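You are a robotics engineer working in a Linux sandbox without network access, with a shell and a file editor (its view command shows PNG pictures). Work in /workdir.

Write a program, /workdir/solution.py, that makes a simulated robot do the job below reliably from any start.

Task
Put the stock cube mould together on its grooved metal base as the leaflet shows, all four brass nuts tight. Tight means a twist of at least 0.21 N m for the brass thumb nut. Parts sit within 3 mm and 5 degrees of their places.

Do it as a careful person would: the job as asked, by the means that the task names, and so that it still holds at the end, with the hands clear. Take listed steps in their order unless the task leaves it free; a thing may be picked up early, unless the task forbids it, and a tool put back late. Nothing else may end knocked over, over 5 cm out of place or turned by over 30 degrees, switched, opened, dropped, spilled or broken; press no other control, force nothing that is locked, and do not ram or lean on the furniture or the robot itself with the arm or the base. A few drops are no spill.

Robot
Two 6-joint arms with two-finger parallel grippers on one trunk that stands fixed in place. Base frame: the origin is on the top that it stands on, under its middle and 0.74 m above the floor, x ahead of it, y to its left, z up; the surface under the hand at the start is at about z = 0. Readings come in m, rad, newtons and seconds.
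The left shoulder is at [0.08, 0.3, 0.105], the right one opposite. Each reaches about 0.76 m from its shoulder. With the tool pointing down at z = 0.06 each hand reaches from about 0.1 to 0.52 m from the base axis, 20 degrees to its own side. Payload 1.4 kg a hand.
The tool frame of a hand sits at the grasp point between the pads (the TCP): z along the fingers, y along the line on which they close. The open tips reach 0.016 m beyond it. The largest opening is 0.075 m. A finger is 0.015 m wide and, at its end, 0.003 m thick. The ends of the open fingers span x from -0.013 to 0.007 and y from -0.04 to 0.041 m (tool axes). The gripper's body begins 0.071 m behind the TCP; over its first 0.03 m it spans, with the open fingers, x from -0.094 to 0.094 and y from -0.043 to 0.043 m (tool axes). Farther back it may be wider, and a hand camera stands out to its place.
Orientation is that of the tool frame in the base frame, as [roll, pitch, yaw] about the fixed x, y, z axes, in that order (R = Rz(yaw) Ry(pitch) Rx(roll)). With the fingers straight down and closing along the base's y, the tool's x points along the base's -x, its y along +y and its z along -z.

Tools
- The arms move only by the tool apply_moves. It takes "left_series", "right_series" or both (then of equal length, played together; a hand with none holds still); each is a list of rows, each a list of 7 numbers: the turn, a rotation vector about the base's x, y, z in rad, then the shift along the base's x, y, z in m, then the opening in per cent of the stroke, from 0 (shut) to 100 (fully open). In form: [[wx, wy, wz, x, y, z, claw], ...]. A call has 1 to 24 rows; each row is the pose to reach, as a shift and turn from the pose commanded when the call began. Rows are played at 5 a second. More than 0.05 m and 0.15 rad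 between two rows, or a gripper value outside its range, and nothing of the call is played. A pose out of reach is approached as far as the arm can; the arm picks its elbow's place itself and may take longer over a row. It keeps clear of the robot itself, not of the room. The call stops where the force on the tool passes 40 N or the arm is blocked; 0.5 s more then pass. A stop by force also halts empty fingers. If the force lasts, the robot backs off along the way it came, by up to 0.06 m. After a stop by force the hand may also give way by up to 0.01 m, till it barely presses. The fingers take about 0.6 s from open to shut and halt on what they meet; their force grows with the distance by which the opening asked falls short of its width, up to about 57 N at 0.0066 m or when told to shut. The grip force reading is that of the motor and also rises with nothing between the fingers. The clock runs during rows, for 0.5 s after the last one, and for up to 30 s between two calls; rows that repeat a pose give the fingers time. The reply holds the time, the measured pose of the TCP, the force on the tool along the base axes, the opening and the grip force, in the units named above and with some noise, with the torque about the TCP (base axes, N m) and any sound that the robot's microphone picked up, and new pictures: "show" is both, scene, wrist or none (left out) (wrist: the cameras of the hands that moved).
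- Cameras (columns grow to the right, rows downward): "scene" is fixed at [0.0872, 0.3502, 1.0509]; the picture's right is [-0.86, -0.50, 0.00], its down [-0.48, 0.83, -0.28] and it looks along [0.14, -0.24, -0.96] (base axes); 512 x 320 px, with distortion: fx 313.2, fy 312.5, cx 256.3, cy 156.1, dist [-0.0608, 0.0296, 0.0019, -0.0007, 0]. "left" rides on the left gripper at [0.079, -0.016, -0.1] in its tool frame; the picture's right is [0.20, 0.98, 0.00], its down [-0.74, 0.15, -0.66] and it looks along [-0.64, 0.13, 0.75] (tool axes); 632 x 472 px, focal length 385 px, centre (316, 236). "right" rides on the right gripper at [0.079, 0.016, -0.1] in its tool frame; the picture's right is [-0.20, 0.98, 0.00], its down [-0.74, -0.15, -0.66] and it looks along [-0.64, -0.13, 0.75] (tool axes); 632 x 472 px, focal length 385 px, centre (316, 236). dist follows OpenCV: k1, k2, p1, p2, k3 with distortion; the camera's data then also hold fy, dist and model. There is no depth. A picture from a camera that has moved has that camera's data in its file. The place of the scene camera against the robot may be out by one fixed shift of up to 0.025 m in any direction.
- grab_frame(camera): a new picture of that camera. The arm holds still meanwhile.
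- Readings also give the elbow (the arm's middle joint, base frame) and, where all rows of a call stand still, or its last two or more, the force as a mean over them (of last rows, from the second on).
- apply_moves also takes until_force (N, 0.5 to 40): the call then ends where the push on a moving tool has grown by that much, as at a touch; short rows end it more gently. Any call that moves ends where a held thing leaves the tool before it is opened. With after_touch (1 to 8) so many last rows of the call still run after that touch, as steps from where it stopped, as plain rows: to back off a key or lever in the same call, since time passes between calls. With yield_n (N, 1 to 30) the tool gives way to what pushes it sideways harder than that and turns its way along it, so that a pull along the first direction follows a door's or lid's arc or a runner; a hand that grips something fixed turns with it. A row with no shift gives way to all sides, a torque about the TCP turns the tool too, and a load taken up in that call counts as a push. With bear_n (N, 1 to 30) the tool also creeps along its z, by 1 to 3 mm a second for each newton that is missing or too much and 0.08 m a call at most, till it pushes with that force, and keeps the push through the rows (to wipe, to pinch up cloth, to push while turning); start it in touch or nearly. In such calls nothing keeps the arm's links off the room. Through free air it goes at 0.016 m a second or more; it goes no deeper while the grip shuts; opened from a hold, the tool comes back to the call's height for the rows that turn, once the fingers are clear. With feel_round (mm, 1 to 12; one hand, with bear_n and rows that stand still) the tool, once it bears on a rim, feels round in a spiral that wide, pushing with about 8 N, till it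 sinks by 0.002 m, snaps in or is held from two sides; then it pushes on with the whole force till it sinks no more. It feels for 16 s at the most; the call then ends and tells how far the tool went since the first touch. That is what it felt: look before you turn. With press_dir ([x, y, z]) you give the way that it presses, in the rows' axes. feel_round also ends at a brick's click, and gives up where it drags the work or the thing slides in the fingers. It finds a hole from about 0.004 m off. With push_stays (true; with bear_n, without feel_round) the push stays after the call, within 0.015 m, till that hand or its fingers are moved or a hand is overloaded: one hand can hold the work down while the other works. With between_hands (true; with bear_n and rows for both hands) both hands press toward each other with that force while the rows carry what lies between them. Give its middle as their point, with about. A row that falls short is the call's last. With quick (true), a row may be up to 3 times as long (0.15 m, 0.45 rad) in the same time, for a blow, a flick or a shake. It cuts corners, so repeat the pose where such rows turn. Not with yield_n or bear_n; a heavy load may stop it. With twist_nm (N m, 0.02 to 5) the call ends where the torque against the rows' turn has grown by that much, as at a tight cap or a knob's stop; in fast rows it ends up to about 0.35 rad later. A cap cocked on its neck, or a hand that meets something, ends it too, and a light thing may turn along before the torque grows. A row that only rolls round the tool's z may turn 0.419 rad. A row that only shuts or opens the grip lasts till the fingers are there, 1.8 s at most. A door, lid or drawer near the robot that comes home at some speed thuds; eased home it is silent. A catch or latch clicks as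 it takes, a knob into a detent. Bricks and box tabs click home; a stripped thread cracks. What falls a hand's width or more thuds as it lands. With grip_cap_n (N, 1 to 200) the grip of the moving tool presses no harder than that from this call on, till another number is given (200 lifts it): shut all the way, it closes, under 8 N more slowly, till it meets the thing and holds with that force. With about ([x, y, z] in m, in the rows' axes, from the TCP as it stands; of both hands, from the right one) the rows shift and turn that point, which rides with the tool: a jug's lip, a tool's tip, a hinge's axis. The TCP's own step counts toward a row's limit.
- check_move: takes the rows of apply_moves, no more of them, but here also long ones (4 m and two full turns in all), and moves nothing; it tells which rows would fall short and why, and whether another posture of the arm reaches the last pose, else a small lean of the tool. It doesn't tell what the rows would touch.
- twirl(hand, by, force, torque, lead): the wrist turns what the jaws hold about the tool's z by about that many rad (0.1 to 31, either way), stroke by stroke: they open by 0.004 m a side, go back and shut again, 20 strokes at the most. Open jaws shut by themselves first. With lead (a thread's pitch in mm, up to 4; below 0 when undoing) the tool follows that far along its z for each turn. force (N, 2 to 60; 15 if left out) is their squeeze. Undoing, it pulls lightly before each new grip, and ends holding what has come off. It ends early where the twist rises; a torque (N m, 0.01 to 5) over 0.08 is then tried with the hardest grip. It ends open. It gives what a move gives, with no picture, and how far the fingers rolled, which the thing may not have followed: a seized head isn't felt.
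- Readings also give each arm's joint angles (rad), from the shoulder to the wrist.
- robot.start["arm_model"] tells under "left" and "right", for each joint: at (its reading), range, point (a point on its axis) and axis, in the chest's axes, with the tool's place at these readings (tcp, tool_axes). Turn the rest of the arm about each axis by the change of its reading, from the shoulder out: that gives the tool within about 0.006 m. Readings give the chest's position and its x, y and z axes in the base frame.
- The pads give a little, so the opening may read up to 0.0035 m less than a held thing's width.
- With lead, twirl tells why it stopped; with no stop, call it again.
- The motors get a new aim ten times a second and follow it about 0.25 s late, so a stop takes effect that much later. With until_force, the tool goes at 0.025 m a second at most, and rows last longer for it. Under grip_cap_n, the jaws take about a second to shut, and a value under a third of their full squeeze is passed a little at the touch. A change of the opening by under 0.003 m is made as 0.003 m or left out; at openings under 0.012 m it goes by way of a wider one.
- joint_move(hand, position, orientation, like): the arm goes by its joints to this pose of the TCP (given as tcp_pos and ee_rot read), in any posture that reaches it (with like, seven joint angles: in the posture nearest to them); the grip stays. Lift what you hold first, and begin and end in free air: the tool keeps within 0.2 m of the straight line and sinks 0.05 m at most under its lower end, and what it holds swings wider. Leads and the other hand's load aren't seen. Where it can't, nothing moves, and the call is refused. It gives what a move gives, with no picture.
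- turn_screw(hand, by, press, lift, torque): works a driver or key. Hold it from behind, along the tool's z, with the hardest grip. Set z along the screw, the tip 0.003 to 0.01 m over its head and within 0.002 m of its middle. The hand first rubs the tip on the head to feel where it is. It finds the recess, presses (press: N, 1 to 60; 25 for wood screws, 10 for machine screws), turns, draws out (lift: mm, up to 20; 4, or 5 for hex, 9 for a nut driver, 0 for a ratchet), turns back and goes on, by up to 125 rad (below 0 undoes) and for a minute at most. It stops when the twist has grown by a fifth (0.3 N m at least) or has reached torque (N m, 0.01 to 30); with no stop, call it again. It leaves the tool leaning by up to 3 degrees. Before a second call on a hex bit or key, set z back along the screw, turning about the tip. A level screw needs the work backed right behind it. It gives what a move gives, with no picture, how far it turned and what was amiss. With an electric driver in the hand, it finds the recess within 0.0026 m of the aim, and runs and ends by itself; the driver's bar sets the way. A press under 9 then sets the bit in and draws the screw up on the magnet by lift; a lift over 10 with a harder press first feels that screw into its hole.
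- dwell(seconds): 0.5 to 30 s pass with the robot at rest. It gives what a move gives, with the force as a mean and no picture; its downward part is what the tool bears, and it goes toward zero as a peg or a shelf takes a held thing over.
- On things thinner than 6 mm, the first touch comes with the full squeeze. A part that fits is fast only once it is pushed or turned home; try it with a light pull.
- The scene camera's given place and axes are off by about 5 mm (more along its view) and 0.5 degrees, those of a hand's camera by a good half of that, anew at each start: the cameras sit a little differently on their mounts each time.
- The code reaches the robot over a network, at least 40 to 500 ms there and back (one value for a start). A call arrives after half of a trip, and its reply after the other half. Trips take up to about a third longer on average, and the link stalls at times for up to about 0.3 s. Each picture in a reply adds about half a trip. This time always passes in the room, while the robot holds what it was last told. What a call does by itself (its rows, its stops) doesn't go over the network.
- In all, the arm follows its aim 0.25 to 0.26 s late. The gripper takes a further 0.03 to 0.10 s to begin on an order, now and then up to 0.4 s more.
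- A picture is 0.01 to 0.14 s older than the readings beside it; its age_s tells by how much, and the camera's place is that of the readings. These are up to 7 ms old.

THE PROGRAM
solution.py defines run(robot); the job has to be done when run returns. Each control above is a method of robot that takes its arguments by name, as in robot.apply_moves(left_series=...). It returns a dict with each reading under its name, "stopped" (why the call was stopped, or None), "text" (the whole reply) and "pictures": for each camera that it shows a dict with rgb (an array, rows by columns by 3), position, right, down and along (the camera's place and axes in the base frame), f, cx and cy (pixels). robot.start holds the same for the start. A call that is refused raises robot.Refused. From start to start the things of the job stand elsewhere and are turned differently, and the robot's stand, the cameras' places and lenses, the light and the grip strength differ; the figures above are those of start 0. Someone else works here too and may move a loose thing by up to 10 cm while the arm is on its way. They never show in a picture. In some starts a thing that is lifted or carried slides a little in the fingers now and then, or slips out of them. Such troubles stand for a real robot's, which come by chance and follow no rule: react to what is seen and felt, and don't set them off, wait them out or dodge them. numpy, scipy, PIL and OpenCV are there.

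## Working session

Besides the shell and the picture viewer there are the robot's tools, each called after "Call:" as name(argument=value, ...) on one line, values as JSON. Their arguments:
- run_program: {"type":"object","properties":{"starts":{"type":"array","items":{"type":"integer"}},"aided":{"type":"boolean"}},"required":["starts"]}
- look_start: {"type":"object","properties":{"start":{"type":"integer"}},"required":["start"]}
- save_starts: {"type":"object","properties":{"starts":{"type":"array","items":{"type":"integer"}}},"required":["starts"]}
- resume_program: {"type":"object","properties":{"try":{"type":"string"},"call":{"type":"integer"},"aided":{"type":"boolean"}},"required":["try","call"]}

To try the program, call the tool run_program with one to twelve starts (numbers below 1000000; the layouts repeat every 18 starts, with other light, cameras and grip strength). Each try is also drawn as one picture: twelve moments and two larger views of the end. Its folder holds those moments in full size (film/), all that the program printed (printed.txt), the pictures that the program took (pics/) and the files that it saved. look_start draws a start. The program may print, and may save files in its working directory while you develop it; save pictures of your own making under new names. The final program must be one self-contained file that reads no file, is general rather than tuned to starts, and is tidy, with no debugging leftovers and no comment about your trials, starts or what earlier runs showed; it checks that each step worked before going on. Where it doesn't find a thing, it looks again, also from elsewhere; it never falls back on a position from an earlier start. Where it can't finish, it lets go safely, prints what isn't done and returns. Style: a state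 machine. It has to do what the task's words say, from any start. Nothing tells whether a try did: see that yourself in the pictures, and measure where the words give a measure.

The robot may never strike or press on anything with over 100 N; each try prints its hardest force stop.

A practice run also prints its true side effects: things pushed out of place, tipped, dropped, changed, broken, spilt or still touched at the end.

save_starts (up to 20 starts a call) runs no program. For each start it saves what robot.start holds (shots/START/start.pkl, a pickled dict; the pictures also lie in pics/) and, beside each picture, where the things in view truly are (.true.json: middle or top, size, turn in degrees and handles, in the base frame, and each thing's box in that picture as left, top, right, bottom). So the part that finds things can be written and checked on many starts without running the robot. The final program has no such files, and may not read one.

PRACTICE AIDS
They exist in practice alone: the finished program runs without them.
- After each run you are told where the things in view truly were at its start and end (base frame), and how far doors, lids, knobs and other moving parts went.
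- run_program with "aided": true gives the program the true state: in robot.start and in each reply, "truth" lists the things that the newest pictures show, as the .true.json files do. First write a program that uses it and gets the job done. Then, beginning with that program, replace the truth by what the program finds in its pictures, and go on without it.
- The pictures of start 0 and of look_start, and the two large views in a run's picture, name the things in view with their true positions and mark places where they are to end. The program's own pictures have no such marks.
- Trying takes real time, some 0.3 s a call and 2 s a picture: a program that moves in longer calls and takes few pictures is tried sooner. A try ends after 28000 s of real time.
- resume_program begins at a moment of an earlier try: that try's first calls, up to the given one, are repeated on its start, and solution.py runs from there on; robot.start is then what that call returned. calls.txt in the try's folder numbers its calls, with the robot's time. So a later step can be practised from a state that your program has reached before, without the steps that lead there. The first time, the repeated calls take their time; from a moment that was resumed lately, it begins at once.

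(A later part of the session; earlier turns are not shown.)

```bash
cd /workdir; cat src/00_head.py src/10_shapes.py src/20_picture.py
```

```text
"""Puts the stock cube mould together: long slats, cross slats, lid, clamp bars, thumb nuts.

The arms are soft and their readings are off, so every part is steered by the hand cameras. Edge
models of the parts are fitted to the pictures, and one Kalman filter keeps the poses of all parts
together with the errors of the arms and the cameras. The job itself is the state machine in Job.
"""
import collections
import contextlib
import functools
import itertools

import cv2
import numpy as np
from scipy.spatial.transform import Rotation

SIDES = ("left", "right")
EX, EY, EZ = np.eye(3)


class Setback(Exception):
    """A step did not work out."""


class OutOfReach(Setback):
    """An arm can't get to a pose."""


class Lost(Setback):
    """A part isn't where it was thought to be."""

    def __init__(self, part):
        super().__init__(f"the {part.kind} isn't where it was")
        self.part = part


# ----------------------------------------------------------------------------------------------
# Poses (4 x 4 matrices) and twists (shift first, then turn)
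# ----------------------------------------------------------------------------------------------

def skew(v):
    return np.array([[0, -v[2], v[1]], [v[2], 0, -v[0]], [-v[1], v[0], 0]])


def turn(w):
    angle = np.sqrt(w[0] ** 2 + w[1] ** 2 + w[2] ** 2)
    if angle < 1e-12:
        return np.eye(3)
    k = skew(w) / angle
    return np.eye(3) + np.sin(angle) * k + (1 - np.cos(angle)) * k @ k


def turn_of(R):
    v = 0.5 * np.array([R[2, 1] - R[1, 2], R[0, 2] - R[2, 0], R[1, 0] - R[0, 1]])
    sine, cosine = np.linalg.norm(v), (np.trace(R) - 1) / 2
    if cosine < -0.9:
        return Rotation.from_matrix(R).as_rotvec()
    return v if sine < 1e-9 else v * np.arctan2(sine, cosine) / sine


def pose(R, p):
    T = np.eye(4)
    T[:3, :3], T[:3, 3] = R, p
    return T


def inverse(T):
    return pose(T[:3, :3].T, -T[:3, :3].T @ T[:3, 3])


def flat(x=0.0, y=0.0, z=0.0, yaw=0.0):
    return pose(turn(EZ * yaw), (x, y, z))


def step(twist):
    return pose(turn(twist[3:]), twist[:3])


def twist_of(T):
    return np.r_[T[:3, 3], turn_of(T[:3, :3])]


def adjoint(T):
    A = np.zeros((6, 6))
    A[:3, :3] = A[3:, 3:] = T[:3, :3]
    A[:3, 3:] = skew(T[:3, 3]) @ T[:3, :3]
    return A


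def apply(T, points):
    return np.asarray(points) @ T[:3, :3].T + T[:3, 3]


def shifted(T, shift):
    return pose(T[:3, :3], T[:3, 3] + shift)


def raised(T, height):
    return shifted(T, EZ * height)


def yaw_of(T):
    return np.arctan2(-T[0, 1], T[1, 1])


def wrap(angle, period=2 * np.pi):
    return (angle + period / 2) % period - period / 2


def tool_down(point, yaw=0.0, tilt=0.0):
    """Fingers down with the camera looking along yaw; tilt leans the wrist back toward the camera."""
    return pose(turn(EZ * yaw) @ turn(-EY * tilt) @ np.diag([-1.0, 1.0, -1.0]), point)


def tilt_of(T):
    return np.arccos(np.clip(T[2, 2], -1, 1))


def apart(A, B):
    return np.linalg.norm(A[:2, 3] - B[:2, 3])


def orthonormal(R):
    u, _, vt = np.linalg.svd(R)
    return u @ vt


# ----------------------------------------------------------------------------------------------
# Models of the parts: x along the part, z up, origin in the middle of the underside
# ----------------------------------------------------------------------------------------------

TABLE, GREY, GREEN, WOOD, ORANGE, BRASS, DARK = range(7)
PITCH = 0.030
SLAT = 0.0025
BASE_TOP = 0.020
GROOVE_FLOOR = 0.012
GRID_TOP = 0.048
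LID_SKIRT, LID_TOP = 0.007, 0.013
BAR_FLOOR = GRID_TOP - LID_SKIRT + LID_TOP
BAR_TOP = BAR_FLOOR + 0.012
STUD_X, STUD_Y, STUD_TOP = 0.060, 0.080, 0.078
RACK_FLOOR, RACK_TOP = 0.007, 0.0155
NUT_RADIUS, NUT_COLLAR, NUT_HEIGHT = 0.0134, 0.006, 0.016
FINGER_TIP = 0.016


class Shape:
    """Points on a part's edges and the boxes that fill it.

    A row of edges holds the point, the edge's direction, the normals of the two faces that meet
    there and a weight. Posts are upright cylinders, whose outline depends on the eye.
    """

    def __init__(self, size=None, colour=GREY, spacing=0.004):
        self.size, self.colour, self.spacing = size, colour, spacing
        self.edges = np.zeros((0, 13))
        self.solids = np.zeros((0, 2, 3))
        self.posts = []

    def edge(self, a, b, face, other=None, weight=1.0):
        a, b = np.array(a, float), np.array(b, float)
        length = np.linalg.norm(b - a)
        count = max(1, round(length / self.spacing))
        along = (np.arange(count)[:, None] + 0.5) / count
        rest = np.r_[(b - a) / length, face, face if other is None else other, weight]
        self.edges = np.vstack([self.edges, np.hstack([a + along * (b - a), np.tile(rest, (count, 1))])])

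    def solid(self, low, high):
        self.solids = np.concatenate([self.solids, [[low, high]]])

    def box(self, low, high, foot=0.3, weight=1.0):
        self.solid(low, high)
        ends, axes = np.array([low, high], float), np.eye(3)
        for k, u, v in itertools.product(range(3), (0, 1), (0, 1)):
            i, j = (k + 1) % 3, (k + 2) % 3
            a = ends[0].copy()
            a[i], a[j] = ends[u, i], ends[v, j]
            b = a.copy()
            b[k] = ends[1, k]
            share = foot if k != 2 and a[2] == ends[0, 2] else 1.0
            if share:
                self.edge(a, b, axes[i] * (2 * u - 1), axes[j] * (2 * v - 1), weight * share)

    def slot(self, half_length, y, half_width, z, weight=1.0):
        for sign in (-1, 1):
            side = y + sign * half_width
            self.edge((-half_length, side, z), (half_length, side, z), EZ, weight=weight)
            end = sign * half_length
            self.edge((end, y - half_width, z), (end, y + half_width, z), EZ, weight=2 * weight)

    def ring(self, x, y, z, radius, count, rim=True, face=EZ, weight=1.0):
        angle = np.arange(count) * 2 * np.pi / count
        out = np.c_[np.cos(angle), np.sin(angle), 0 * angle]
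        faces = np.tile(face, (count, 1))
        rows = np.c_[(x, y, z) + radius * out, np.cross(EZ, out), faces, out if rim else faces, np.full(count, weight)]
        self.edges = np.vstack([self.edges, rows])

    def post(self, x, y, radius, low, high):
        self.posts.append((x, y, radius, low, high))
        for a, b in ((0.92, 0.38), (0.7, 0.7), (0.38, 0.92))[(0 if radius > 0.01 else 1):(3 if radius > 0.01 else 2)]:
            self.solid((x - a * radius, y - b * radius, low), (x + a * radius, y + b * radius, high))

    def facing(self, eye):
        """The edge rows that are turned toward an eye (given in the part's frame)."""
        sight = eye - self.edges[:, :3]
        sight /= np.linalg.norm(sight, axis=1)[:, None]
        cosine = np.maximum((sight * self.edges[:, 6:9]).sum(1), (sight * self.edges[:, 9:12]).sum(1))
        rows = [self.edges[cosine > 0.03]]
        for x, y, radius, low, high in self.posts:
            dx, dy = eye[0] - x, eye[1] - y
            if np.hypot(dx, dy) > 1.2 * radius:
                z = np.arange(low + 0.002, high - 0.001, self.spacing)
                for sign in (-1, 1):
                    angle = np.arctan2(dy, dx) + sign * np.arccos(radius / np.hypot(dx, dy))
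                    row = np.tile(np.r_[x + radius * np.cos(angle), y + radius * np.sin(angle), 0, EZ, EZ, EZ, 1], (len(z), 1))
                    row[:, 2] = z
                    rows.append(row)
        return np.vstack(rows)

    def hides(self, points, eye):
        """Which points (in the part's frame) it hides from the eye."""
        if not len(self.solids) or not len(points):
            return np.zeros(len(points), bool)
        ray = eye - points
        ray = np.where(np.abs(ray) < 1e-9, 1e-9, ray)[:, None]
        one = (self.solids[None, :, 0] + 0.0003 - points[:, None]) / ray
        two = (self.solids[None, :, 1] - 0.0003 - points[:, None]) / ray
        enter, leave = np.minimum(one, two).max(2), np.maximum(one, two).min(2)
        return ((leave > np.maximum(enter, 0.004)) & (enter < 1)).any(1)

    def outline(self):
        """Points on the edges of the box round the part."""
        length, width, height = self.size
        return np.array([(x, y, z) for x in np.linspace(-length / 2, length / 2, int(length / 0.025) + 2)
                         for y in np.linspace(-width / 2, width / 2, int(width / 0.025) + 2) for z in (0, height)])

    def gap(self, points):
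        """How far points (in the part's frame) are from its boxes."""
        out = np.maximum(self.solids[None, :, 0] - points[:, None], points[:, None] - self.solids[None, :, 1])
        return (np.linalg.norm(np.maximum(out, 0), axis=2) + np.minimum(out.max(2), 0)).min(1)


def base_shape():
    shape = Shape((0.22, 0.19, BASE_TOP))
    shape.box((-0.11, -0.095, 0), (0.11, 0.095, BASE_TOP), foot=0.15)
    for k in range(4):
        shape.slot(0.0905, (k - 1.5) * PITCH, 0.003, BASE_TOP, 0.7)
    for x, y in itertools.product((-STUD_X, STUD_X), (-STUD_Y, STUD_Y)):
        shape.post(x, y, 0.004, BASE_TOP + 0.006, STUD_TOP)
        shape.ring(x, y, STUD_TOP, 0.004, 10)
    return shape


def slat_shape(half_length, height, notches, upward, colour):
    """A slat with notches that open upward or downward."""
    shape = Shape((2 * half_length, 2 * SLAT, height), colour, 0.003)
    mouth, back = (height, 0.0) if upward else (0.0, height)
    out = EZ if upward else -EZ
    root, chamfer = mouth - 0.0145 * out[2], 0.0013
    centres = (np.arange(notches) - (notches - 1) / 2) * PITCH
    marks = np.r_[-half_length, np.c_[centres - 0.003, centres + 0.003].ravel(), half_length]
    shape.solid((-half_length, -SLAT, min(root, back)), (half_length, SLAT, max(root, back)))
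    for a, b in zip(marks[::2], marks[1::2]):
        inner = root - 0.001 * out[2]
        shape.solid((a, -SLAT, min(inner, mouth)), (b, SLAT, max(inner, mouth)))
        cut = [chamfer * (abs(x) < half_length) for x in (a, b)]
        for side in (-1, 1):
            shape.edge((a + cut[0], side * SLAT, mouth), (b - cut[1], side * SLAT, mouth), out, side * EY)
        for x, sign, c in ((a, -1, cut[0]), (b, 1, cut[1])):
            shape.edge((x - sign * c, -SLAT, mouth), (x - sign * c, SLAT, mouth), out, out if c else sign * EX)
            for side in (-1, 1):
                y = side * SLAT
                shape.edge((x, y, root if c else back), (x, y, mouth - c * out[2]), sign * EX, side * EY)
    for side in (-1, 1):
        y = side * SLAT
        shape.edge((-half_length, y, back), (half_length, y, back), -out, side * EY)
        shape.edge((side * half_length, -SLAT, back), (side * half_length, SLAT, back), -out, side * EX, 2.0)
        for x in centres:
            shape.edge((x - 0.003, y, root), (x + 0.003, y, root), out, side * EY)
    return shape


def rack_shape(half_length, half_width, slots, pitch, slot_length):
    shape = Shape((2 * half_length, 2 * half_width, RACK_TOP), WOOD)
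    shape.box((-half_length, -half_width, 0), (half_length, half_width, RACK_TOP), foot=0.15)
    shape.slots = (np.arange(slots) - (slots - 1) / 2) * pitch
    for y in shape.slots:
        shape.slot(slot_length / 2 + 0.001, y, 0.0033, RACK_TOP, 0.3)
    return shape


def lid_shape():
    shape = Shape((0.191, 0.131, LID_TOP), GREEN)
    shape.box((-0.0955, -0.0655, 0), (0.0955, 0.0655, LID_TOP - 0.0005))
    shape.box((-0.0228, -0.0067, LID_TOP), (0.0228, 0.0067, 0.0345), weight=0.7)
    return shape


def bar_shape():
    shape = Shape((0.19, 0.024, 0.012), WOOD, 0.003)
    shape.box((-0.095, -0.012, 0), (0.095, 0.012, 0.0118))
    for x in (-STUD_Y, STUD_Y):
        shape.ring(x, 0, 0.012, 0.0055, 14, rim=False, weight=0.7)
    return shape


def nut_shape():
    shape = Shape((2 * NUT_RADIUS, 2 * NUT_RADIUS, NUT_HEIGHT), BRASS, 0.002)
    shape.post(0, 0, NUT_RADIUS, NUT_COLLAR, NUT_HEIGHT)
    shape.solid((-0.007, -0.007, 0), (0.007, 0.007, NUT_COLLAR + 0.001))
    shape.ring(0, 0, NUT_HEIGHT, NUT_RADIUS, 48)
    shape.ring(0, 0, NUT_COLLAR, NUT_RADIUS, 48, face=-EZ, weight=0.5)
    shape.ring(0, 0, NUT_HEIGHT, 0.0043, 18, rim=False)
    return shape


# A finger's corners in tool axes, with y counted outward from its pad.
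FINGER = dict(tip=(0.0056, 0.0001, 0.016), tip_out=(0.0059, 0.0027, 0.0159), knee=(0.0059, 0.0077, -0.0113),
              root_out=(0.0062, 0.0216, -0.045), root=(0.0057, 0.0026, -0.045), heel=(-0.0074, -0.0001, 0.0145),
              back=(-0.0459, 0.0019, -0.03))


def finger_point(corner, side, opening):
    return np.array([corner[0], side * (opening / 2 + corner[1]), corner[2]])


def fingers_shape(opening):
    shape = Shape(colour=DARK, spacing=0.002)
    for side in (-1, 1):
        at = {name: finger_point(corner, side, opening) for name, corner in FINGER.items()}
        for a, b, face, weight in (("tip", "tip_out", EX, 3), ("tip_out", "knee", EX, 1), ("knee", "root_out", EX, 0.3),
                                   ("tip", "root", side * EY, 0.5), ("tip", "heel", -side * EY, 1),
                                   ("heel", "back", -side * EY, 0.5)):
            shape.edge(at[a], at[b], face, weight=weight)
    return shape


def finger_hulls(opening):
    """Convex pieces that cover both fingers as the hand's camera sees them."""
    point = [FINGER[name] for name in ("tip", "tip_out", "heel", "knee")]
    knee = [FINGER["knee"], (0.006, 0.001, -0.0113), (-0.031, 0.001, -0.0113), (-0.031, 0.0077, -0.0113)]
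    root = [(0.007, 0.002, -0.062), (0.007, 0.03, -0.058), (-0.075, 0.002, -0.062), (-0.075, 0.03, -0.062)]
    return [np.array([finger_point(corner, side, opening) for corner in piece])
            for side in (-1, 1) for piece in (point + knee, knee + root)]


def gripper_points(opening, camera):
    """Points on the outside of the fingers, the gripper's body and the camera, in tool axes."""
    points = []
    for z in np.r_[0.016:-0.02:-0.006, -0.03:-0.072:-0.01]:
        back = np.interp(-z, (-0.0145, 0.03, 0.071), (-0.0074, -0.046, -0.09))
        thick = np.interp(-z, (-0.016, 0.0113, 0.045), (0.003, 0.0077, 0.0216))
        for x in np.linspace(back, 0.006, int((0.006 - back) / 0.012) + 2):
            points += [(x, side * min(opening / 2 + y, 0.046), z) for side in (-1, 1) for y in (0, thick)]
    points += itertools.product(np.linspace(-0.094, 0.04, 8), np.linspace(-0.043, 0.043, 5), (-0.071,))
    points += itertools.product((-0.094, 0.04), (-0.043, 0, 0.043), (-0.1, -0.16))
    points += itertools.product((0.055, 0.08, 0.105), camera[1] + np.array([-0.023, 0, 0.023]), (-0.083, -0.13))
    return np.array(points)


SHAPES = {"base": base_shape(), "long rack": rack_shape(0.1003, 0.0602, 4, 0.030, 0.18),
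          "cross rack": rack_shape(0.0705, 0.096, 6, 0.032, 0.12), "long slat": slat_shape(0.09, 0.036, 6, True, GREY),
          "cross slat": slat_shape(0.06, 0.028, 4, False, ORANGE), "lid": lid_shape(), "bar": bar_shape(),
          "nut": nut_shape()}


# ----------------------------------------------------------------------------------------------
# Pictures: projection, edges and colours
# ----------------------------------------------------------------------------------------------

# Colours as log(red / green) and log(blue / green), with their spread.
COLOURS = {TABLE: (-0.18, 0.19, 0.07), GREY: (0.0, 0.0, 0.06), GREEN: (-0.50, -0.35, 0.16), WOOD: (0.26, -0.36, 0.13),
           ORANGE: (0.52, -0.92, 0.20), BRASS: (0.20, -0.78, 0.17)}


class Picture:
    def __init__(self, data):
        self.rgb = np.ascontiguousarray(data["rgb"])
        self.height, self.width = self.rgb.shape[:2]
        self.focal = np.array([data["f"], data.get("fy", data["f"])], float)
        self.centre = np.array([data["cx"], data["cy"]], float) - 0.5
        self.dist = None if data.get("dist") is None else np.array(data["dist"], float)
        self.place = pose(orthonormal(np.array([data["right"], data["down"], data["along"]], float).T), data["position"])
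        self.log = np.log(cv2.GaussianBlur(self.rgb.astype(np.float32), (0, 0), 0.7) + 12)
        self.free = np.ones((self.height, self.width), np.uint8)
        self._colours = self._edge_maps = None

    def pixels(self, points):
        xy = points[..., :2] / np.maximum(points[..., 2:], 1e-3)
        if self.dist is not None:
            k1, k2, p1, p2, k3 = self.dist[:5]
            x, y = xy[..., 0], xy[..., 1]
            r = np.minimum(x * x + y * y, 2.0)
            scale = 1 + r * (k1 + r * (k2 + r * k3))
            xy = np.stack([x * scale + 2 * p1 * x * y + p2 * (r + 2 * x * x),
                           y * scale + p1 * (r + 2 * y * y) + 2 * p2 * x * y], -1)
        return xy * self.focal + self.centre

    def lookup(self, image, pixels, outside=0):
        """Values of an image at these pixels."""
        u, v = np.clip(pixels[..., 0], -9, 9999).round().astype(int), np.clip(pixels[..., 1], -9, 9999).round().astype(int)
        inside = (u >= 2) & (v >= 2) & (u < self.width - 2) & (v < self.height - 2)
        values = image[v * inside, u * inside]
        return np.where(inside.reshape(inside.shape + (1,) * (image.ndim - 2)), values, outside)

    def block(self, points, margin):
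        """Takes the outline of these points (camera axes) out of the picture."""
        hull = cv2.convexHull(np.clip(self.pixels(points), -3000, 3000).astype(np.int32))
        cv2.fillConvexPoly(self.free, hull, 0)
        cv2.polylines(self.free, [hull], True, 0, 2 * margin)

    def project(self, points, directions):
        """Pixels of edge points (camera axes), the edges' normals there, and how little they are foreshortened."""
        pixels = self.pixels(points)
        along = self.pixels(points + 1e-4 * directions) - pixels
        length = np.linalg.norm(along, axis=1) + 1e-12
        return pixels, np.c_[-along[:, 1], along[:, 0]] / length[:, None], length * points[:, 2] / self.focal[0] / 1e-4

    def contrast(self, pixels, normals, reach):
        """How fast the picture changes across each model edge, at offsets half a pixel apart."""
        across = np.arange(-reach - 1, reach + 1.01, 0.5)
        line = (pixels[:, None] + across[None, :, None] * normals[:, None]).astype(np.float32)
        along = np.c_[normals[:, 1], -normals[:, 0]].astype(np.float32)[:, None]
        profile = sum(cv2.remap(self.log, line + shift * along, None, cv2.INTER_LINEAR, borderMode=cv2.BORDER_REPLICATE)
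                      for shift in (-2, -1, 0, 1, 2)) / 5
        return np.sqrt(((profile[:, 2:] - profile[:, :-2]) ** 2).mean(2))

    def nearest(self, pixels, normals, reach):
        """For each model edge and each half pixel across it, the offset of the nearest picture edge and how clear it is."""
        slope = self.contrast(pixels, normals, reach)
        middle, index = slope[:, 1:-1], np.arange(4 * reach + 1)
        peaks = (middle >= slope[:, :-2]) & (middle > slope[:, 2:]) & (middle > 0.016)
        before = np.maximum.accumulate(np.where(peaks, index, -999), 1)
        after = np.minimum.accumulate(np.where(peaks, index, 999)[:, ::-1], 1)[:, ::-1]
        best = np.where(index - before < after - index, before, after)
        return best / 2 - reach, np.clip((np.take_along_axis(middle, np.clip(best, 0, index[-1]), 1) - 0.006) / 0.022, 0, 1)

    def snap(self, pixels, normals, reach):
        """Looks across each model edge for a picture edge; gives its offset and how clear it is (0 to 1)."""
        slope = self.contrast(pixels, normals, reach)
        middle, offsets = slope[:, 1:-1], np.arange(-reach, reach + 0.01, 0.5)
        merit = np.minimum(middle, 0.05) ** 0.5 * middle ** 0.15 * np.exp(-0.5 * (offsets / (0.6 * reach)) ** 2)
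        merit *= (middle >= slope[:, :-2]) & (middle > slope[:, 2:])
        row, best = np.arange(len(merit)), merit.argmax(1)
        before, peak, after = slope[row, best], slope[row, best + 1], slope[row, best + 2]
        offset = offsets[best] + 0.25 * np.clip((before - after) / np.minimum(before - 2 * peak + after, -1e-9), -1, 1)
        return offset, np.where(merit[row, best] > 0, np.clip((peak - 0.006) / 0.022, 0, 1), 0)

    def edge_distances(self, left_out=0):
        """For 12 directions of the normal, the distance from each pixel to the nearest such edge, in quarter pixels."""
        smooth = cv2.GaussianBlur(self.log, (0, 0), 1.0)
        gx, gy = cv2.Sobel(smooth, cv2.CV_32F, 1, 0) / 8, cv2.Sobel(smooth, cv2.CV_32F, 0, 1) / 8
        channel = (gx * gx + gy * gy).argmax(2)[..., None]
        gx, gy = (np.take_along_axis(g, channel, 2)[..., 0] for g in (gx, gy))
        edges = cv2.Canny((gx * 1e4).astype(np.int16), (gy * 1e4).astype(np.int16), 110, 190, L2gradient=True) > 255 * left_out
        angle = np.arctan2(gy, gx)
        others = (np.uint8(~(edges & (np.abs(wrap(angle - k * np.pi / 12, np.pi)) < 0.26))) for k in range(12))
        return np.stack([cv2.convertScaleAbs(cv2.distanceTransform(other, cv2.DIST_L2, 3), alpha=4) for other in others], -1)

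    def edge_maps(self):
        if self._edge_maps is None:
            self._edge_maps = self.edge_distances()
        return self._edge_maps

    def hits(self, distances, pixels, angles, width):
        """From 0 to 1: how near these pixels are to edges whose normals have these angles."""
        u = np.clip(pixels[..., 0], 0, self.width - 1).round().astype(int)
        v = np.clip(pixels[..., 1], 0, self.height - 1).round().astype(int)
        return np.exp(distances[v, u, np.round(angles * 12 / np.pi).astype(int) % 12] / (-4 * width))

    def colours(self):
        """For each pixel, the shares of the colour classes; all zero where it can't be told."""
        if self._colours is None:
            log = np.log(cv2.GaussianBlur(self.rgb.astype(np.float32), (0, 0), 0.6) + 6)
            chroma = np.stack([log[..., 0] - log[..., 1], log[..., 2] - log[..., 1]], -1)
            light = log.mean(2)
            table = np.array(COLOURS[TABLE][:2])
            cast, level = table, np.median(light)
            blue = (np.linalg.norm(chroma - table, axis=2) < 0.15) & (self.free > 0)
            if blue.mean() > 0.04:
                cast, level = np.median(chroma[blue], 0), np.median(light[blue])
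            chroma -= np.clip(0.7 * (cast - table), -0.06, 0.06).astype(np.float32)
            cost = np.stack([np.linalg.norm(chroma - np.float32(c[:2]), axis=2) / c[2] for c in COLOURS.values()], -1)
            share = 1 / (1 + cost ** 2) ** 3
            share /= share.sum(2, keepdims=True)
            dark = np.clip((level - 0.25 - light) / 0.25, 0, 1) * (share[..., GREY] + 0.5 * share[..., TABLE])
            share = np.concatenate([share * (1 - dark[..., None]), dark[..., None]], 2)
            self._colours = (share * self.free[..., None]).astype(np.float16)
        return self._colours
```

```bash
cd /workdir; cat src/30_belief.py src/55_hunt.py
```

```text
# ----------------------------------------------------------------------------------------------
# What the robot believes: a tree of frames whose errors share one Kalman filter
# ----------------------------------------------------------------------------------------------

STATES = 256


def spread(shift, angle):
    """Standard deviations of a pose, from those of its shifts (m) and turns (rad)."""
    return np.r_[np.broadcast_to(shift, 3), np.broadcast_to(angle, 3)]


def lying(shift, yaw):
    return spread((shift, shift, 0.0001), (0.0005, 0.0005, yaw))


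class Frame:
    """A camera or a part, placed relative to its parent (None is the base frame)."""

    def __init__(self, belief, kind=None):
        self.belief, self.kind, self.shape = belief, kind, SHAPES.get(kind)
        self.states = belief.enrol(self, 6)
        self.parent, self.local, self.seat = None, None, None

    def put(self, parent, local, deviation):
        self.parent, self.local = parent, local
        self.belief.reset(self.states, deviation)

    def loosen(self, deviation):
        self.belief.covariance[self.states, self.states] += np.diag(deviation ** 2)

    def nudge(self, change):
        if self.local is not None:
            self.local = self.local @ step(change)

    def save(self):
        return self.local

    def restore(self, local):
        self.local = local

    def pose(self):
        return self.local if self.parent is None else self.parent.pose() @ self.local

    def sensitivity(self):
        """The twist (base frame) that each of the filter's states gives this frame."""
        twists = np.zeros((6, STATES)) if self.parent is None else self.parent.sensitivity()
        twists[:, self.states] = adjoint(self.pose())
        return twists

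    def root(self):
        """The rack or base that a part is in, or else the part itself."""
        return self.parent if isinstance(self.parent, Frame) else self

    def on_table(self):
        """Whether a part is known to rest on the table, right way up."""
        return self.parent is None and self.local is not None and tilt_of(self.local) < 0.1 and self.local[2, 3] < 0.004


class Match:
    """How well a part's model agreed with a picture."""

    def __init__(self, points=0.0, edges=0.0):
        self.points, self.edges = points, edges

    @staticmethod
    def of(matches):
        points = sum(match.points for match in matches)
        return Match(points, sum(match.points * match.edges for match in matches) / max(points, 1e-6))

    def share(self):
        return self.edges * self.points / (self.points + 8)

    def good(self, share=0.5, points=12):
        return self.points >= points and self.edges >= share


class Belief:
    def __init__(self):
        self.covariance = np.zeros((STATES, STATES))
        self.members, self.used = [], 0
        self.parts, self.matches = [], {}
        self.random = np.random.default_rng(0)

    def enrol(self, member, count):
        self.used += count
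        states = slice(self.used - count, self.used)
        self.members.append((member, states))
        return states

    def part(self, kind):
        self.parts.append(Frame(self, kind))
        return self.parts[-1]

    def known(self, *kinds):
        return [part for part in self.parts if part.root().local is not None and (not kinds or part.kind in kinds)]

    def family(self, part):
        return [other for other in self.parts if other.root() is part.root()]

    def reset(self, states, deviation):
        self.covariance[states, :] = self.covariance[:, states] = 0
        self.covariance[states, states] = np.diag(np.asarray(deviation) ** 2)

    def nudge(self, change):
        for member, states in self.members:
            member.nudge(change[states])

    def doubt(self, frame, other):
        """Standard deviations of a frame's pose (in its own axes) as seen from another frame."""
        twists = adjoint(inverse(frame.pose())) @ (frame.sensitivity() - other.sensitivity())
        return np.sqrt(np.maximum(np.diag(twists @ self.covariance @ twists.T), 0))

    def unhidden(self, points, eye):
        """Which points (base frame) no known part hides from the eye."""
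        clear = np.ones(len(points), bool)
        for part in self.known():
            into = inverse(part.pose())
            local, origin = apply(into, points), apply(into, eye)
            ray = local - origin
            low, high = part.shape.solids[:, 0].min(0), part.shape.solids[:, 1].max(0)
            with np.errstate(divide="ignore", invalid="ignore"):
                one, two = (low - origin) / ray, (high - origin) / ray
            enter = np.minimum(one, two).max(1)
            near = np.flatnonzero(clear & (np.maximum(one, two).min(1) > enter) & (enter < 1))
            clear[near] = ~part.shape.hides(local[near], origin)
        return clear

    def save(self):
        return [member.save() for member, _ in self.members], self.covariance.copy()

    def restore(self, saved):
        for (member, _), mean in zip(self.members, saved[0]):
            member.restore(mean)
        self.covariance = saved[1].copy()

    def settle_on(self, options, attempt, least=0.0):
        """Attempts each option from the present belief. Keeps what came of the best, if its merit is over the least."""
        before = self.save()
        best = (least, before)
        for option in options:
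            if (merit := attempt(option)) > best[0]:
                best = (merit, self.save())
            self.restore(before)
        self.restore(best[1])
        return best[0] > least

    def learn(self, picture, camera, parts):
        """Fits the parts to a picture and updates the filter; gives their matches."""
        fit = Fit(self, picture, camera, parts, np.zeros(STATES))
        guess = fit.search() if fit.reach > 3 else fit.best_of([fit.origin, *fit.swarm(fit.origin)])
        change = fit.gain @ guess
        self.nudge(change)
        fit = Fit(self, picture, camera, parts, -change)
        guess, information, matches = fit.refine(fit.origin, (3, 2, 2, 2))
        self.nudge(fit.gain @ guess - change)
        self.covariance -= fit.gain @ (np.eye(len(guess)) - np.linalg.inv(information)) @ fit.gain.T
        self.covariance = (self.covariance + self.covariance.T) / 2
        return dict(zip(parts, matches))

    def observe(self, picture, camera, parts, need, doubts=(), may_hide=None):
        """Learns from a picture if each group of parts in need agrees with it; gives their matches, or None.

        While they agree poorly, each of the doubts (frames with added deviations) is tried in turn.
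        """
        before, best = self.save(), None
        for count, doubt in enumerate(({}, *doubts)):
            self.restore(before)
            for frame, deviation in doubt.items():
                frame.loosen(deviation)
            matches = self.learn(picture, camera, parts)
            groups = [Match.of([matches[part] for part in group]) for group in need]
            merit = np.mean([match.share() for match in [Match.of(matches.values()), *groups]])
            if best is None or merit > best[0] + 0.025:
                best, self.matches = (merit, groups, self.save()), matches
            if all(match.good(0.68 if count else 0.8, 0) or match.points < 8 for match in best[1]):
                break
        agreed = all(match.good() or may_hide in group and match.points < 45 for group, match in zip(need, best[1]))
        self.restore(best[2] if agreed else before)
        return best[1] if agreed else None


class Fit:
    """The fit of some parts to one picture.

    Its unknowns are a vector with a standard normal prior, which basis turns into a twist of each
    part relative to the camera, and gain into a change of the filter's states.
    """

    def __init__(self, belief, picture, camera, parts, mean):
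        self.belief, self.picture, self.parts = belief, picture, parts
        self.eye = camera.pose()
        own = camera.sensitivity()
        self.world = [part.pose() for part in parts]
        self.seen = [inverse(self.eye) @ T for T in self.world]
        twists = np.vstack([adjoint(inverse(T)) @ (part.sensitivity() - own) for T, part in zip(self.world, parts)])
        values, vectors = np.linalg.eigh(twists @ belief.covariance @ twists.T)
        values, vectors = np.sqrt(values[values > 1e-11]), vectors[:, values > 1e-11]
        self.basis = (vectors * values).reshape(len(parts), 6, -1)
        self.gain = belief.covariance @ twists.T @ (vectors / values)
        self.offset = (twists @ mean).reshape(-1, 6)
        self.origin = -(vectors / values).T @ self.offset.ravel()
        rows = [part.shape.facing(inverse(M)[:3, 3]) for part, M in zip(parts, self.seen)]
        self.owner = np.concatenate([np.full(len(r), k) for k, r in enumerate(rows)])
        self.rows = np.vstack(rows)
        points, directions = self.placed(np.array(self.world))
        clear = belief.unhidden(points, self.eye[:3, 3])
        points, directions = self.placed(np.array(self.seen))
        pixels, self.normals, length = picture.project(points, directions)
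        size = np.array([picture.width, picture.height])
        keep = clear & (points[:, 2] > 0.03) & (length > 0.15) & (np.abs(pixels - size / 2) < size / 2 + 60).all(1)
        self.rows, self.owner, self.normals = self.rows[keep], self.owner[keep], self.normals[keep]
        self.reach, self.stride = 0.0, 1 + len(self.rows) // 350
        if keep.any():
            slopes = self.slopes(np.array(self.seen), points[keep], self.normals, slice(None))
            self.reach = np.percentile(np.linalg.norm(slopes, axis=1), 80)

    def poses(self, guess):
        return np.array([M @ step(twist) for M, twist in zip(self.seen, self.offset + self.basis @ guess)])

    def placed(self, poses, some=slice(None)):
        T, rows = poses[self.owner[some]], self.rows[some]
        return (np.einsum("nij,nj->ni", T[:, :3, :3], rows[:, :3]) + T[:, :3, 3],
                np.einsum("nij,nj->ni", T[:, :3, :3], rows[:, 3:6]))

    def slopes(self, poses, points, normals, some):
        """How far each unknown moves each edge point across its edge, in pixels."""
        pull = np.c_[normals, -(normals * points[:, :2]).sum(1) / points[:, 2]] * self.picture.focal[0] / points[:, 2:]
        pull = np.einsum("nij,ni->nj", poses[self.owner[some], :3, :3], pull)
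        twist = np.c_[pull, np.cross(self.rows[some, :3], pull)]
        return np.einsum("ni,nij->nj", twist, self.basis[self.owner[some]])

    def refine(self, guess, reaches, stride=1):
        """Pulls the model onto the nearest edges; gives the unknowns, their information and the matches."""
        information, matches = np.eye(len(guess)), [Match() for _ in self.parts]
        for reach in reaches:
            poses = self.poses(guess)
            some = np.arange(0, len(self.rows), stride)
            points, directions = self.placed(poses, some)
            pixels, normals, _ = self.picture.project(points, directions)
            free = self.picture.lookup(self.picture.free, pixels) > 0
            if free.sum() < 6:
                break
            some, points, pixels, normals = some[free], points[free], pixels[free], normals[free]
            offset, clarity = self.picture.snap(pixels, normals, reach)
            slopes = self.slopes(poses, points, normals, some)
            weight = self.rows[some, 12] * clarity ** 2 / (1 + (offset / (0.35 * reach + 0.2)) ** 2) ** 2
            count = np.bincount(self.owner[some], self.rows[some, 12], len(self.parts))
            # The errors along one part's edges go together, so many points count for little more than some.
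            weight *= stride / (1.0 + 0.5 * reach) ** 2 / (1 + stride * count[self.owner[some]] / 150)
            information = np.eye(len(guess)) + slopes.T @ (slopes * weight[:, None])
            guess = guess + np.linalg.solve(information, slopes.T @ (weight * offset) - guess)
            hits = np.bincount(self.owner[some], self.rows[some, 12] * clarity * np.exp(-0.5 * offset ** 2), len(self.parts))
            matches = [Match(stride * n, h / max(n, 1e-6)) for n, h in zip(count, hits)]
        return guess, information, matches

    def swarm(self, centre, count=250):
        """Lets many guesses round one slide onto edges at once, in a linear model; gives the best different ends."""
        poses, some = self.poses(centre), np.arange(0, len(self.rows), self.stride)
        points, directions = self.placed(poses, some)
        pixels, normals, _ = self.picture.project(points, directions)
        free = self.picture.lookup(self.picture.free, pixels) > 0
        if free.sum() < 6:
            return []
        some, reach = some[free], int(np.clip(3.5 * self.reach, 8, 40))
        offsets, clarities = self.picture.nearest(pixels[free], normals[free], reach)
        slopes = self.slopes(poses, points[free], normals[free], some)
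        axes = np.linalg.svd(slopes, full_matrices=False)[2][:14]
        slopes, middle, size = slopes @ axes.T, axes @ centre, len(axes)
        products = (slopes[:, :, None] * slopes[:, None]).reshape(len(some), -1)
        scatter = self.belief.random.uniform(0.05, 0.6, (count, 1)) * reach / max(self.reach, 2.5)
        moves = scatter * self.belief.random.normal(size=(count, size))
        for width in np.geomspace(reach / 2.5, 1.5, 10):
            shifts = moves @ slopes.T
            at = np.arange(len(some)), np.clip(2 * (shifts + reach) + 0.5, 0, 4 * reach).astype(int)
            gaps, clarity = offsets[at] - shifts, clarities[at] * self.rows[some, 12]
            weight = clarity / (1 + (gaps / width) ** 2) ** 2 / width ** 2
            moves += np.linalg.solve(np.eye(size) + (weight @ products).reshape(-1, size, size),
                                     ((weight * gaps) @ slopes - middle - moves)[..., None])[..., 0]
        merit = (clarity * np.exp(-0.4 * gaps ** 2)).sum(1) / self.rows[some, 12].sum() - 0.001 * ((middle + moves) ** 2).sum(1)
        ends = []
        while len(ends) < 3 and merit.max() > 0:
            ends.append(centre + moves[merit.argmax()] @ axes)
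            merit[np.abs(shifts - shifts[merit.argmax()]).mean(1) < 0.7] = 0
        return ends

    def best_of(self, starts):
        """Refines each start; gives the end that lies best on the picture's edges."""
        ends = []
        for start in starts:
            guess, _, matches = self.refine(start, (5, 3, 2, 2), self.stride)
            ends.append((Match.of(matches).share() - 0.002 * guess @ guess, guess))
        return max(ends, key=lambda end: end[0])[1]

    def spots(self):
        """Points on and round the parts that lie on the table, with the colours they should show."""
        owners, points, colours = [], [], []
        for k, part in enumerate(self.parts):
            if part.on_table():
                length, width, height = part.shape.size
                angle = np.arange(24) * np.pi / 12
                ring = np.c_[np.cos(angle), np.sin(angle)]
                if part.kind != "nut":
                    ring /= np.abs(ring).max(1, keepdims=True)
                half = np.array([length, width]) / 2
                spots = np.r_[np.c_[ring * (half - min(0.005, width / 3)), np.full(24, height)], np.c_[ring * (half + 0.008), np.zeros(24)]]
                clear = self.belief.unhidden(apply(self.world[k], spots), self.eye[:3, 3])
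                owners += [k] * clear.sum()
                points += list(spots[clear])
                colours += list(np.repeat([part.shape.colour, TABLE], 24)[clear])
        return np.array(owners, int), np.reshape(points, (-1, 3)), np.array(colours, int)

    def pixels_of(self, guesses, owners, points):
        """The pixels of some points of the parts, for each of many guesses."""
        pixels = np.zeros((len(guesses), len(points), 2))
        for k in np.unique(owners):
            twists = self.offset[k] + guesses @ self.basis[k].T
            moved = points[owners == k] @ Rotation.from_rotvec(twists[:, 3:]).as_matrix().transpose(0, 2, 1) + twists[:, None, :3]
            pixels[:, owners == k] = self.picture.pixels(apply(self.seen[k], moved))
        return pixels

    def search(self):
        """Tries many guesses from the prior, then refines the most promising ones."""
        picture, random = self.picture, self.belief.random
        count = np.bincount(self.owner)[self.owner]
        chance = self.rows[:, 12] / np.sqrt(count)
        some = random.choice(len(self.rows), min(200, len(self.rows)), False, chance / chance.sum())
        angles, spots = np.arctan2(self.normals[some, 1], self.normals[some, 0]), self.spots()

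        def colour_merit(guesses):
            if not len(spots[0]):
                return np.zeros(len(guesses))
            shares = picture.lookup(picture.colours(), self.pixels_of(guesses, *spots[:2])).astype(float)
            right = np.take_along_axis(shares, spots[2][None, :, None], 2)[..., 0]
            return right.sum(1) / (shares.sum((1, 2)) + 3)

        def merit(guesses, width):
            pixels = self.pixels_of(guesses, self.owner[some], self.rows[some, :3])
            free = picture.lookup(picture.free, pixels)
            hits = picture.hits(picture.edge_maps(), pixels, angles, width) * free
            return hits.sum(1) / (free.sum(1) + 12) + 0.6 * colour_merit(guesses) - 0.002 * (guesses ** 2).sum(1)

        guesses = random.normal(size=(800, len(self.origin))) * random.uniform(0.2, 1.5, (800, 1))
        for width, scatter in ((max(4.0, self.reach / 3), 0.35), (max(3.0, self.reach / 6), 0.15)):
            best = guesses[np.argsort(-merit(guesses, width))[:30]]
            guesses = np.r_[best, np.repeat(best, 16, 0) + random.normal(size=(480, len(self.origin))) * scatter]
        starts = np.r_[guesses[np.argsort(-merit(guesses, 3.0))[[0, 1, 3, 8, 20, 50]]], [self.origin]]
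        ends = np.array([self.refine(guess, (10, 7, 5, 3, 3), self.stride)[0] for guess in starts])
        ends = ends[np.argsort(-merit(ends, 1.5))]
        return self.best_of([*ends[:2], *self.swarm(ends[0])])


# ----------------------------------------------------------------------------------------------
# Hunting for a part that may have fallen any way up, onto anything
# ----------------------------------------------------------------------------------------------

def overturned(shape, T):
    """The pose in which a part fills the same room upside down."""
    return T @ pose(turn(EX * np.pi), EZ * shape.size[2])


class Hunt:
    """Scores many poses against the edges that no known part accounts for. Poses are turns and middles here."""

    def __init__(self, belief, shape):
        self.belief, self.shape, self.shots = belief, shape, []
        self.middle = EZ * shape.size[2] / 2
        self.rows = shape.edges[np.linspace(0, len(shape.edges) - 1, 70).astype(int)]
        self.rows[:, :3] -= self.middle
        low, high = shape.solids[0]
        self.spots = belief.random.uniform(0.9 * low + 0.1 * high, 0.1 * low + 0.9 * high, (12, 3)) - self.middle

    def add(self, picture, camera, parts):
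        """Adds a picture that shows these known parts."""
        explained = np.zeros_like(picture.free)
        if parts:
            fit = Fit(self.belief, picture, camera, parts, np.zeros(STATES))
            points, directions = fit.placed(np.array(fit.seen))
            ends = np.stack([picture.pixels(points + reach * directions) for reach in (-0.002, 0.002)], 1)
            cv2.polylines(explained, list(ends.round().astype(np.int32)), False, 1, 4)
        self.shots.append((picture, inverse(camera.pose()), picture.edge_distances(explained)))

    def relief(self):
        """How high the known parts stand over each cell."""
        heights = np.zeros(CELLS.shape[:2], np.float32)
        boxes = [apply(part.pose(), list(itertools.product(*solid.T))) for part in self.belief.known() for solid in part.shape.solids]
        for corners in sorted(boxes, key=lambda corners: corners[:, 2].max()):
            cv2.fillConvexPoly(heights, cv2.convexHull(np.int32(np.c_[cells_of(corners)[::-1]])), corners[:, 2].max())
        return heights

    def scatter(self, places, relief):
        """Random poses in which the part would rest at these places."""
        random, count = self.belief.random, len(places)
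        rolls, yaws = random.uniform(0, 2 * np.pi, (2, count))
        rolls -= (random.random(count) < 0.6) * (rolls % (np.pi / 2))
        points = self.rows[:, :3] @ Rotation.from_euler("xz", np.c_[rolls, yaws]).as_matrix().transpose(0, 2, 1)
        lifts = relief[cells_of((points[..., :2] + places[:, None]).reshape(-1, 2))].reshape(count, -1) - points[..., 2]
        pitches = np.linspace(-0.8, 0.8, 13) * np.abs(np.linspace(-0.8, 0.8, 13))
        heights = np.array([(lifts + self.rows[:, 0] * np.tan(pitch)).max(1) for pitch in pitches])
        return Rotation.from_euler("xyz", np.c_[rolls, pitches[heights.argmin(0)], yaws]).as_matrix(), np.c_[places, heights.min(0)]

    def merit(self, turns, middles, width):
        """From 0 to 1: how well the part's edges and its colour show at each pose."""
        sums = np.zeros((4, len(turns)))
        for picture, into, distances in self.shots:
            axes, shifts = (into[:3, :3] @ turns).transpose(0, 2, 1), apply(into, middles)[:, None]
            points = self.rows[:, :3] @ axes + shifts
            facing = np.minimum(*[(self.rows[:, k:k + 3] @ axes * points).sum(2) for k in (6, 9)]) < 0
            pixels = picture.pixels(points)
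            along = picture.pixels(points + 1e-3 * self.rows[:, 3:6] @ axes) - pixels
            shown = picture.lookup(picture.free, pixels) * facing * self.rows[:, 12]
            hits = picture.hits(distances, pixels, np.arctan2(along[..., 0], -along[..., 1]), width)
            shares = picture.lookup(picture.colours(), picture.pixels(self.spots @ axes + shifts)).sum(1, dtype=float)
            sums += (hits * shown).sum(1), shown.sum(1), shares[:, self.shape.colour], shares.sum(1)
        return sums[0] / (sums[1] + 15) * np.minimum(0.15 + 1.2 * sums[2] / (sums[3] + 1), 1)

    def likeliest(self, places, count):
        """The best few poses that differ from each other, from a search that begins at these places."""
        random, relief, length = self.belief.random, self.relief(), self.shape.size[0]
        batches = [self.scatter(some, relief) for some in np.array_split(places, len(places) // 2000 + 1)]
        merits = np.concatenate([self.merit(*batch, 7.0) for batch in batches])
        turns, middles = (np.concatenate(half) for half in zip(*batches))
        for keep, width in zip(np.geomspace(700, 40, 14).astype(int), np.geomspace(7, 2, 14)):
            best, size = np.argsort(-merits)[:keep], 2400 // keep
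            noise = random.normal(size=(keep, size, 6)) * np.linspace(0, 1, size)[:, None]
            noise = noise.reshape(-1, 6) * spread(0.0006, (0.04, 0.0012 / length, 0.0012 / length)) * width
            turns = np.repeat(turns[best], size, 0) @ Rotation.from_rotvec(noise[:, 3:]).as_matrix()
            middles = np.repeat(middles[best], size, 0) + noise[:, :3] + turns[:, :, 0] * noise[::-1, :1] * length * 15
            merits = self.merit(turns, middles, width)
            best = merits.reshape(keep, size).argmax(1) + np.arange(keep) * size
            turns, middles, merits = turns[best], middles[best], merits[best]
        found = []
        while len(found) < count and merits.max() > 0.15:
            R, middle = turns[merits.argmax()], middles[merits.argmax()]
            found.append(pose(R, middle - R @ self.middle))
            merits[(np.linalg.norm(middles - middle, axis=1) < 0.006) & (np.abs(turns[:, :, 2] @ R[:, 2]) > 0.95)] = 0
        return found

    def merit_of(self, T):
        return self.merit(T[None, :3, :3], apply(T, [self.middle]), 3.0)[0]
```

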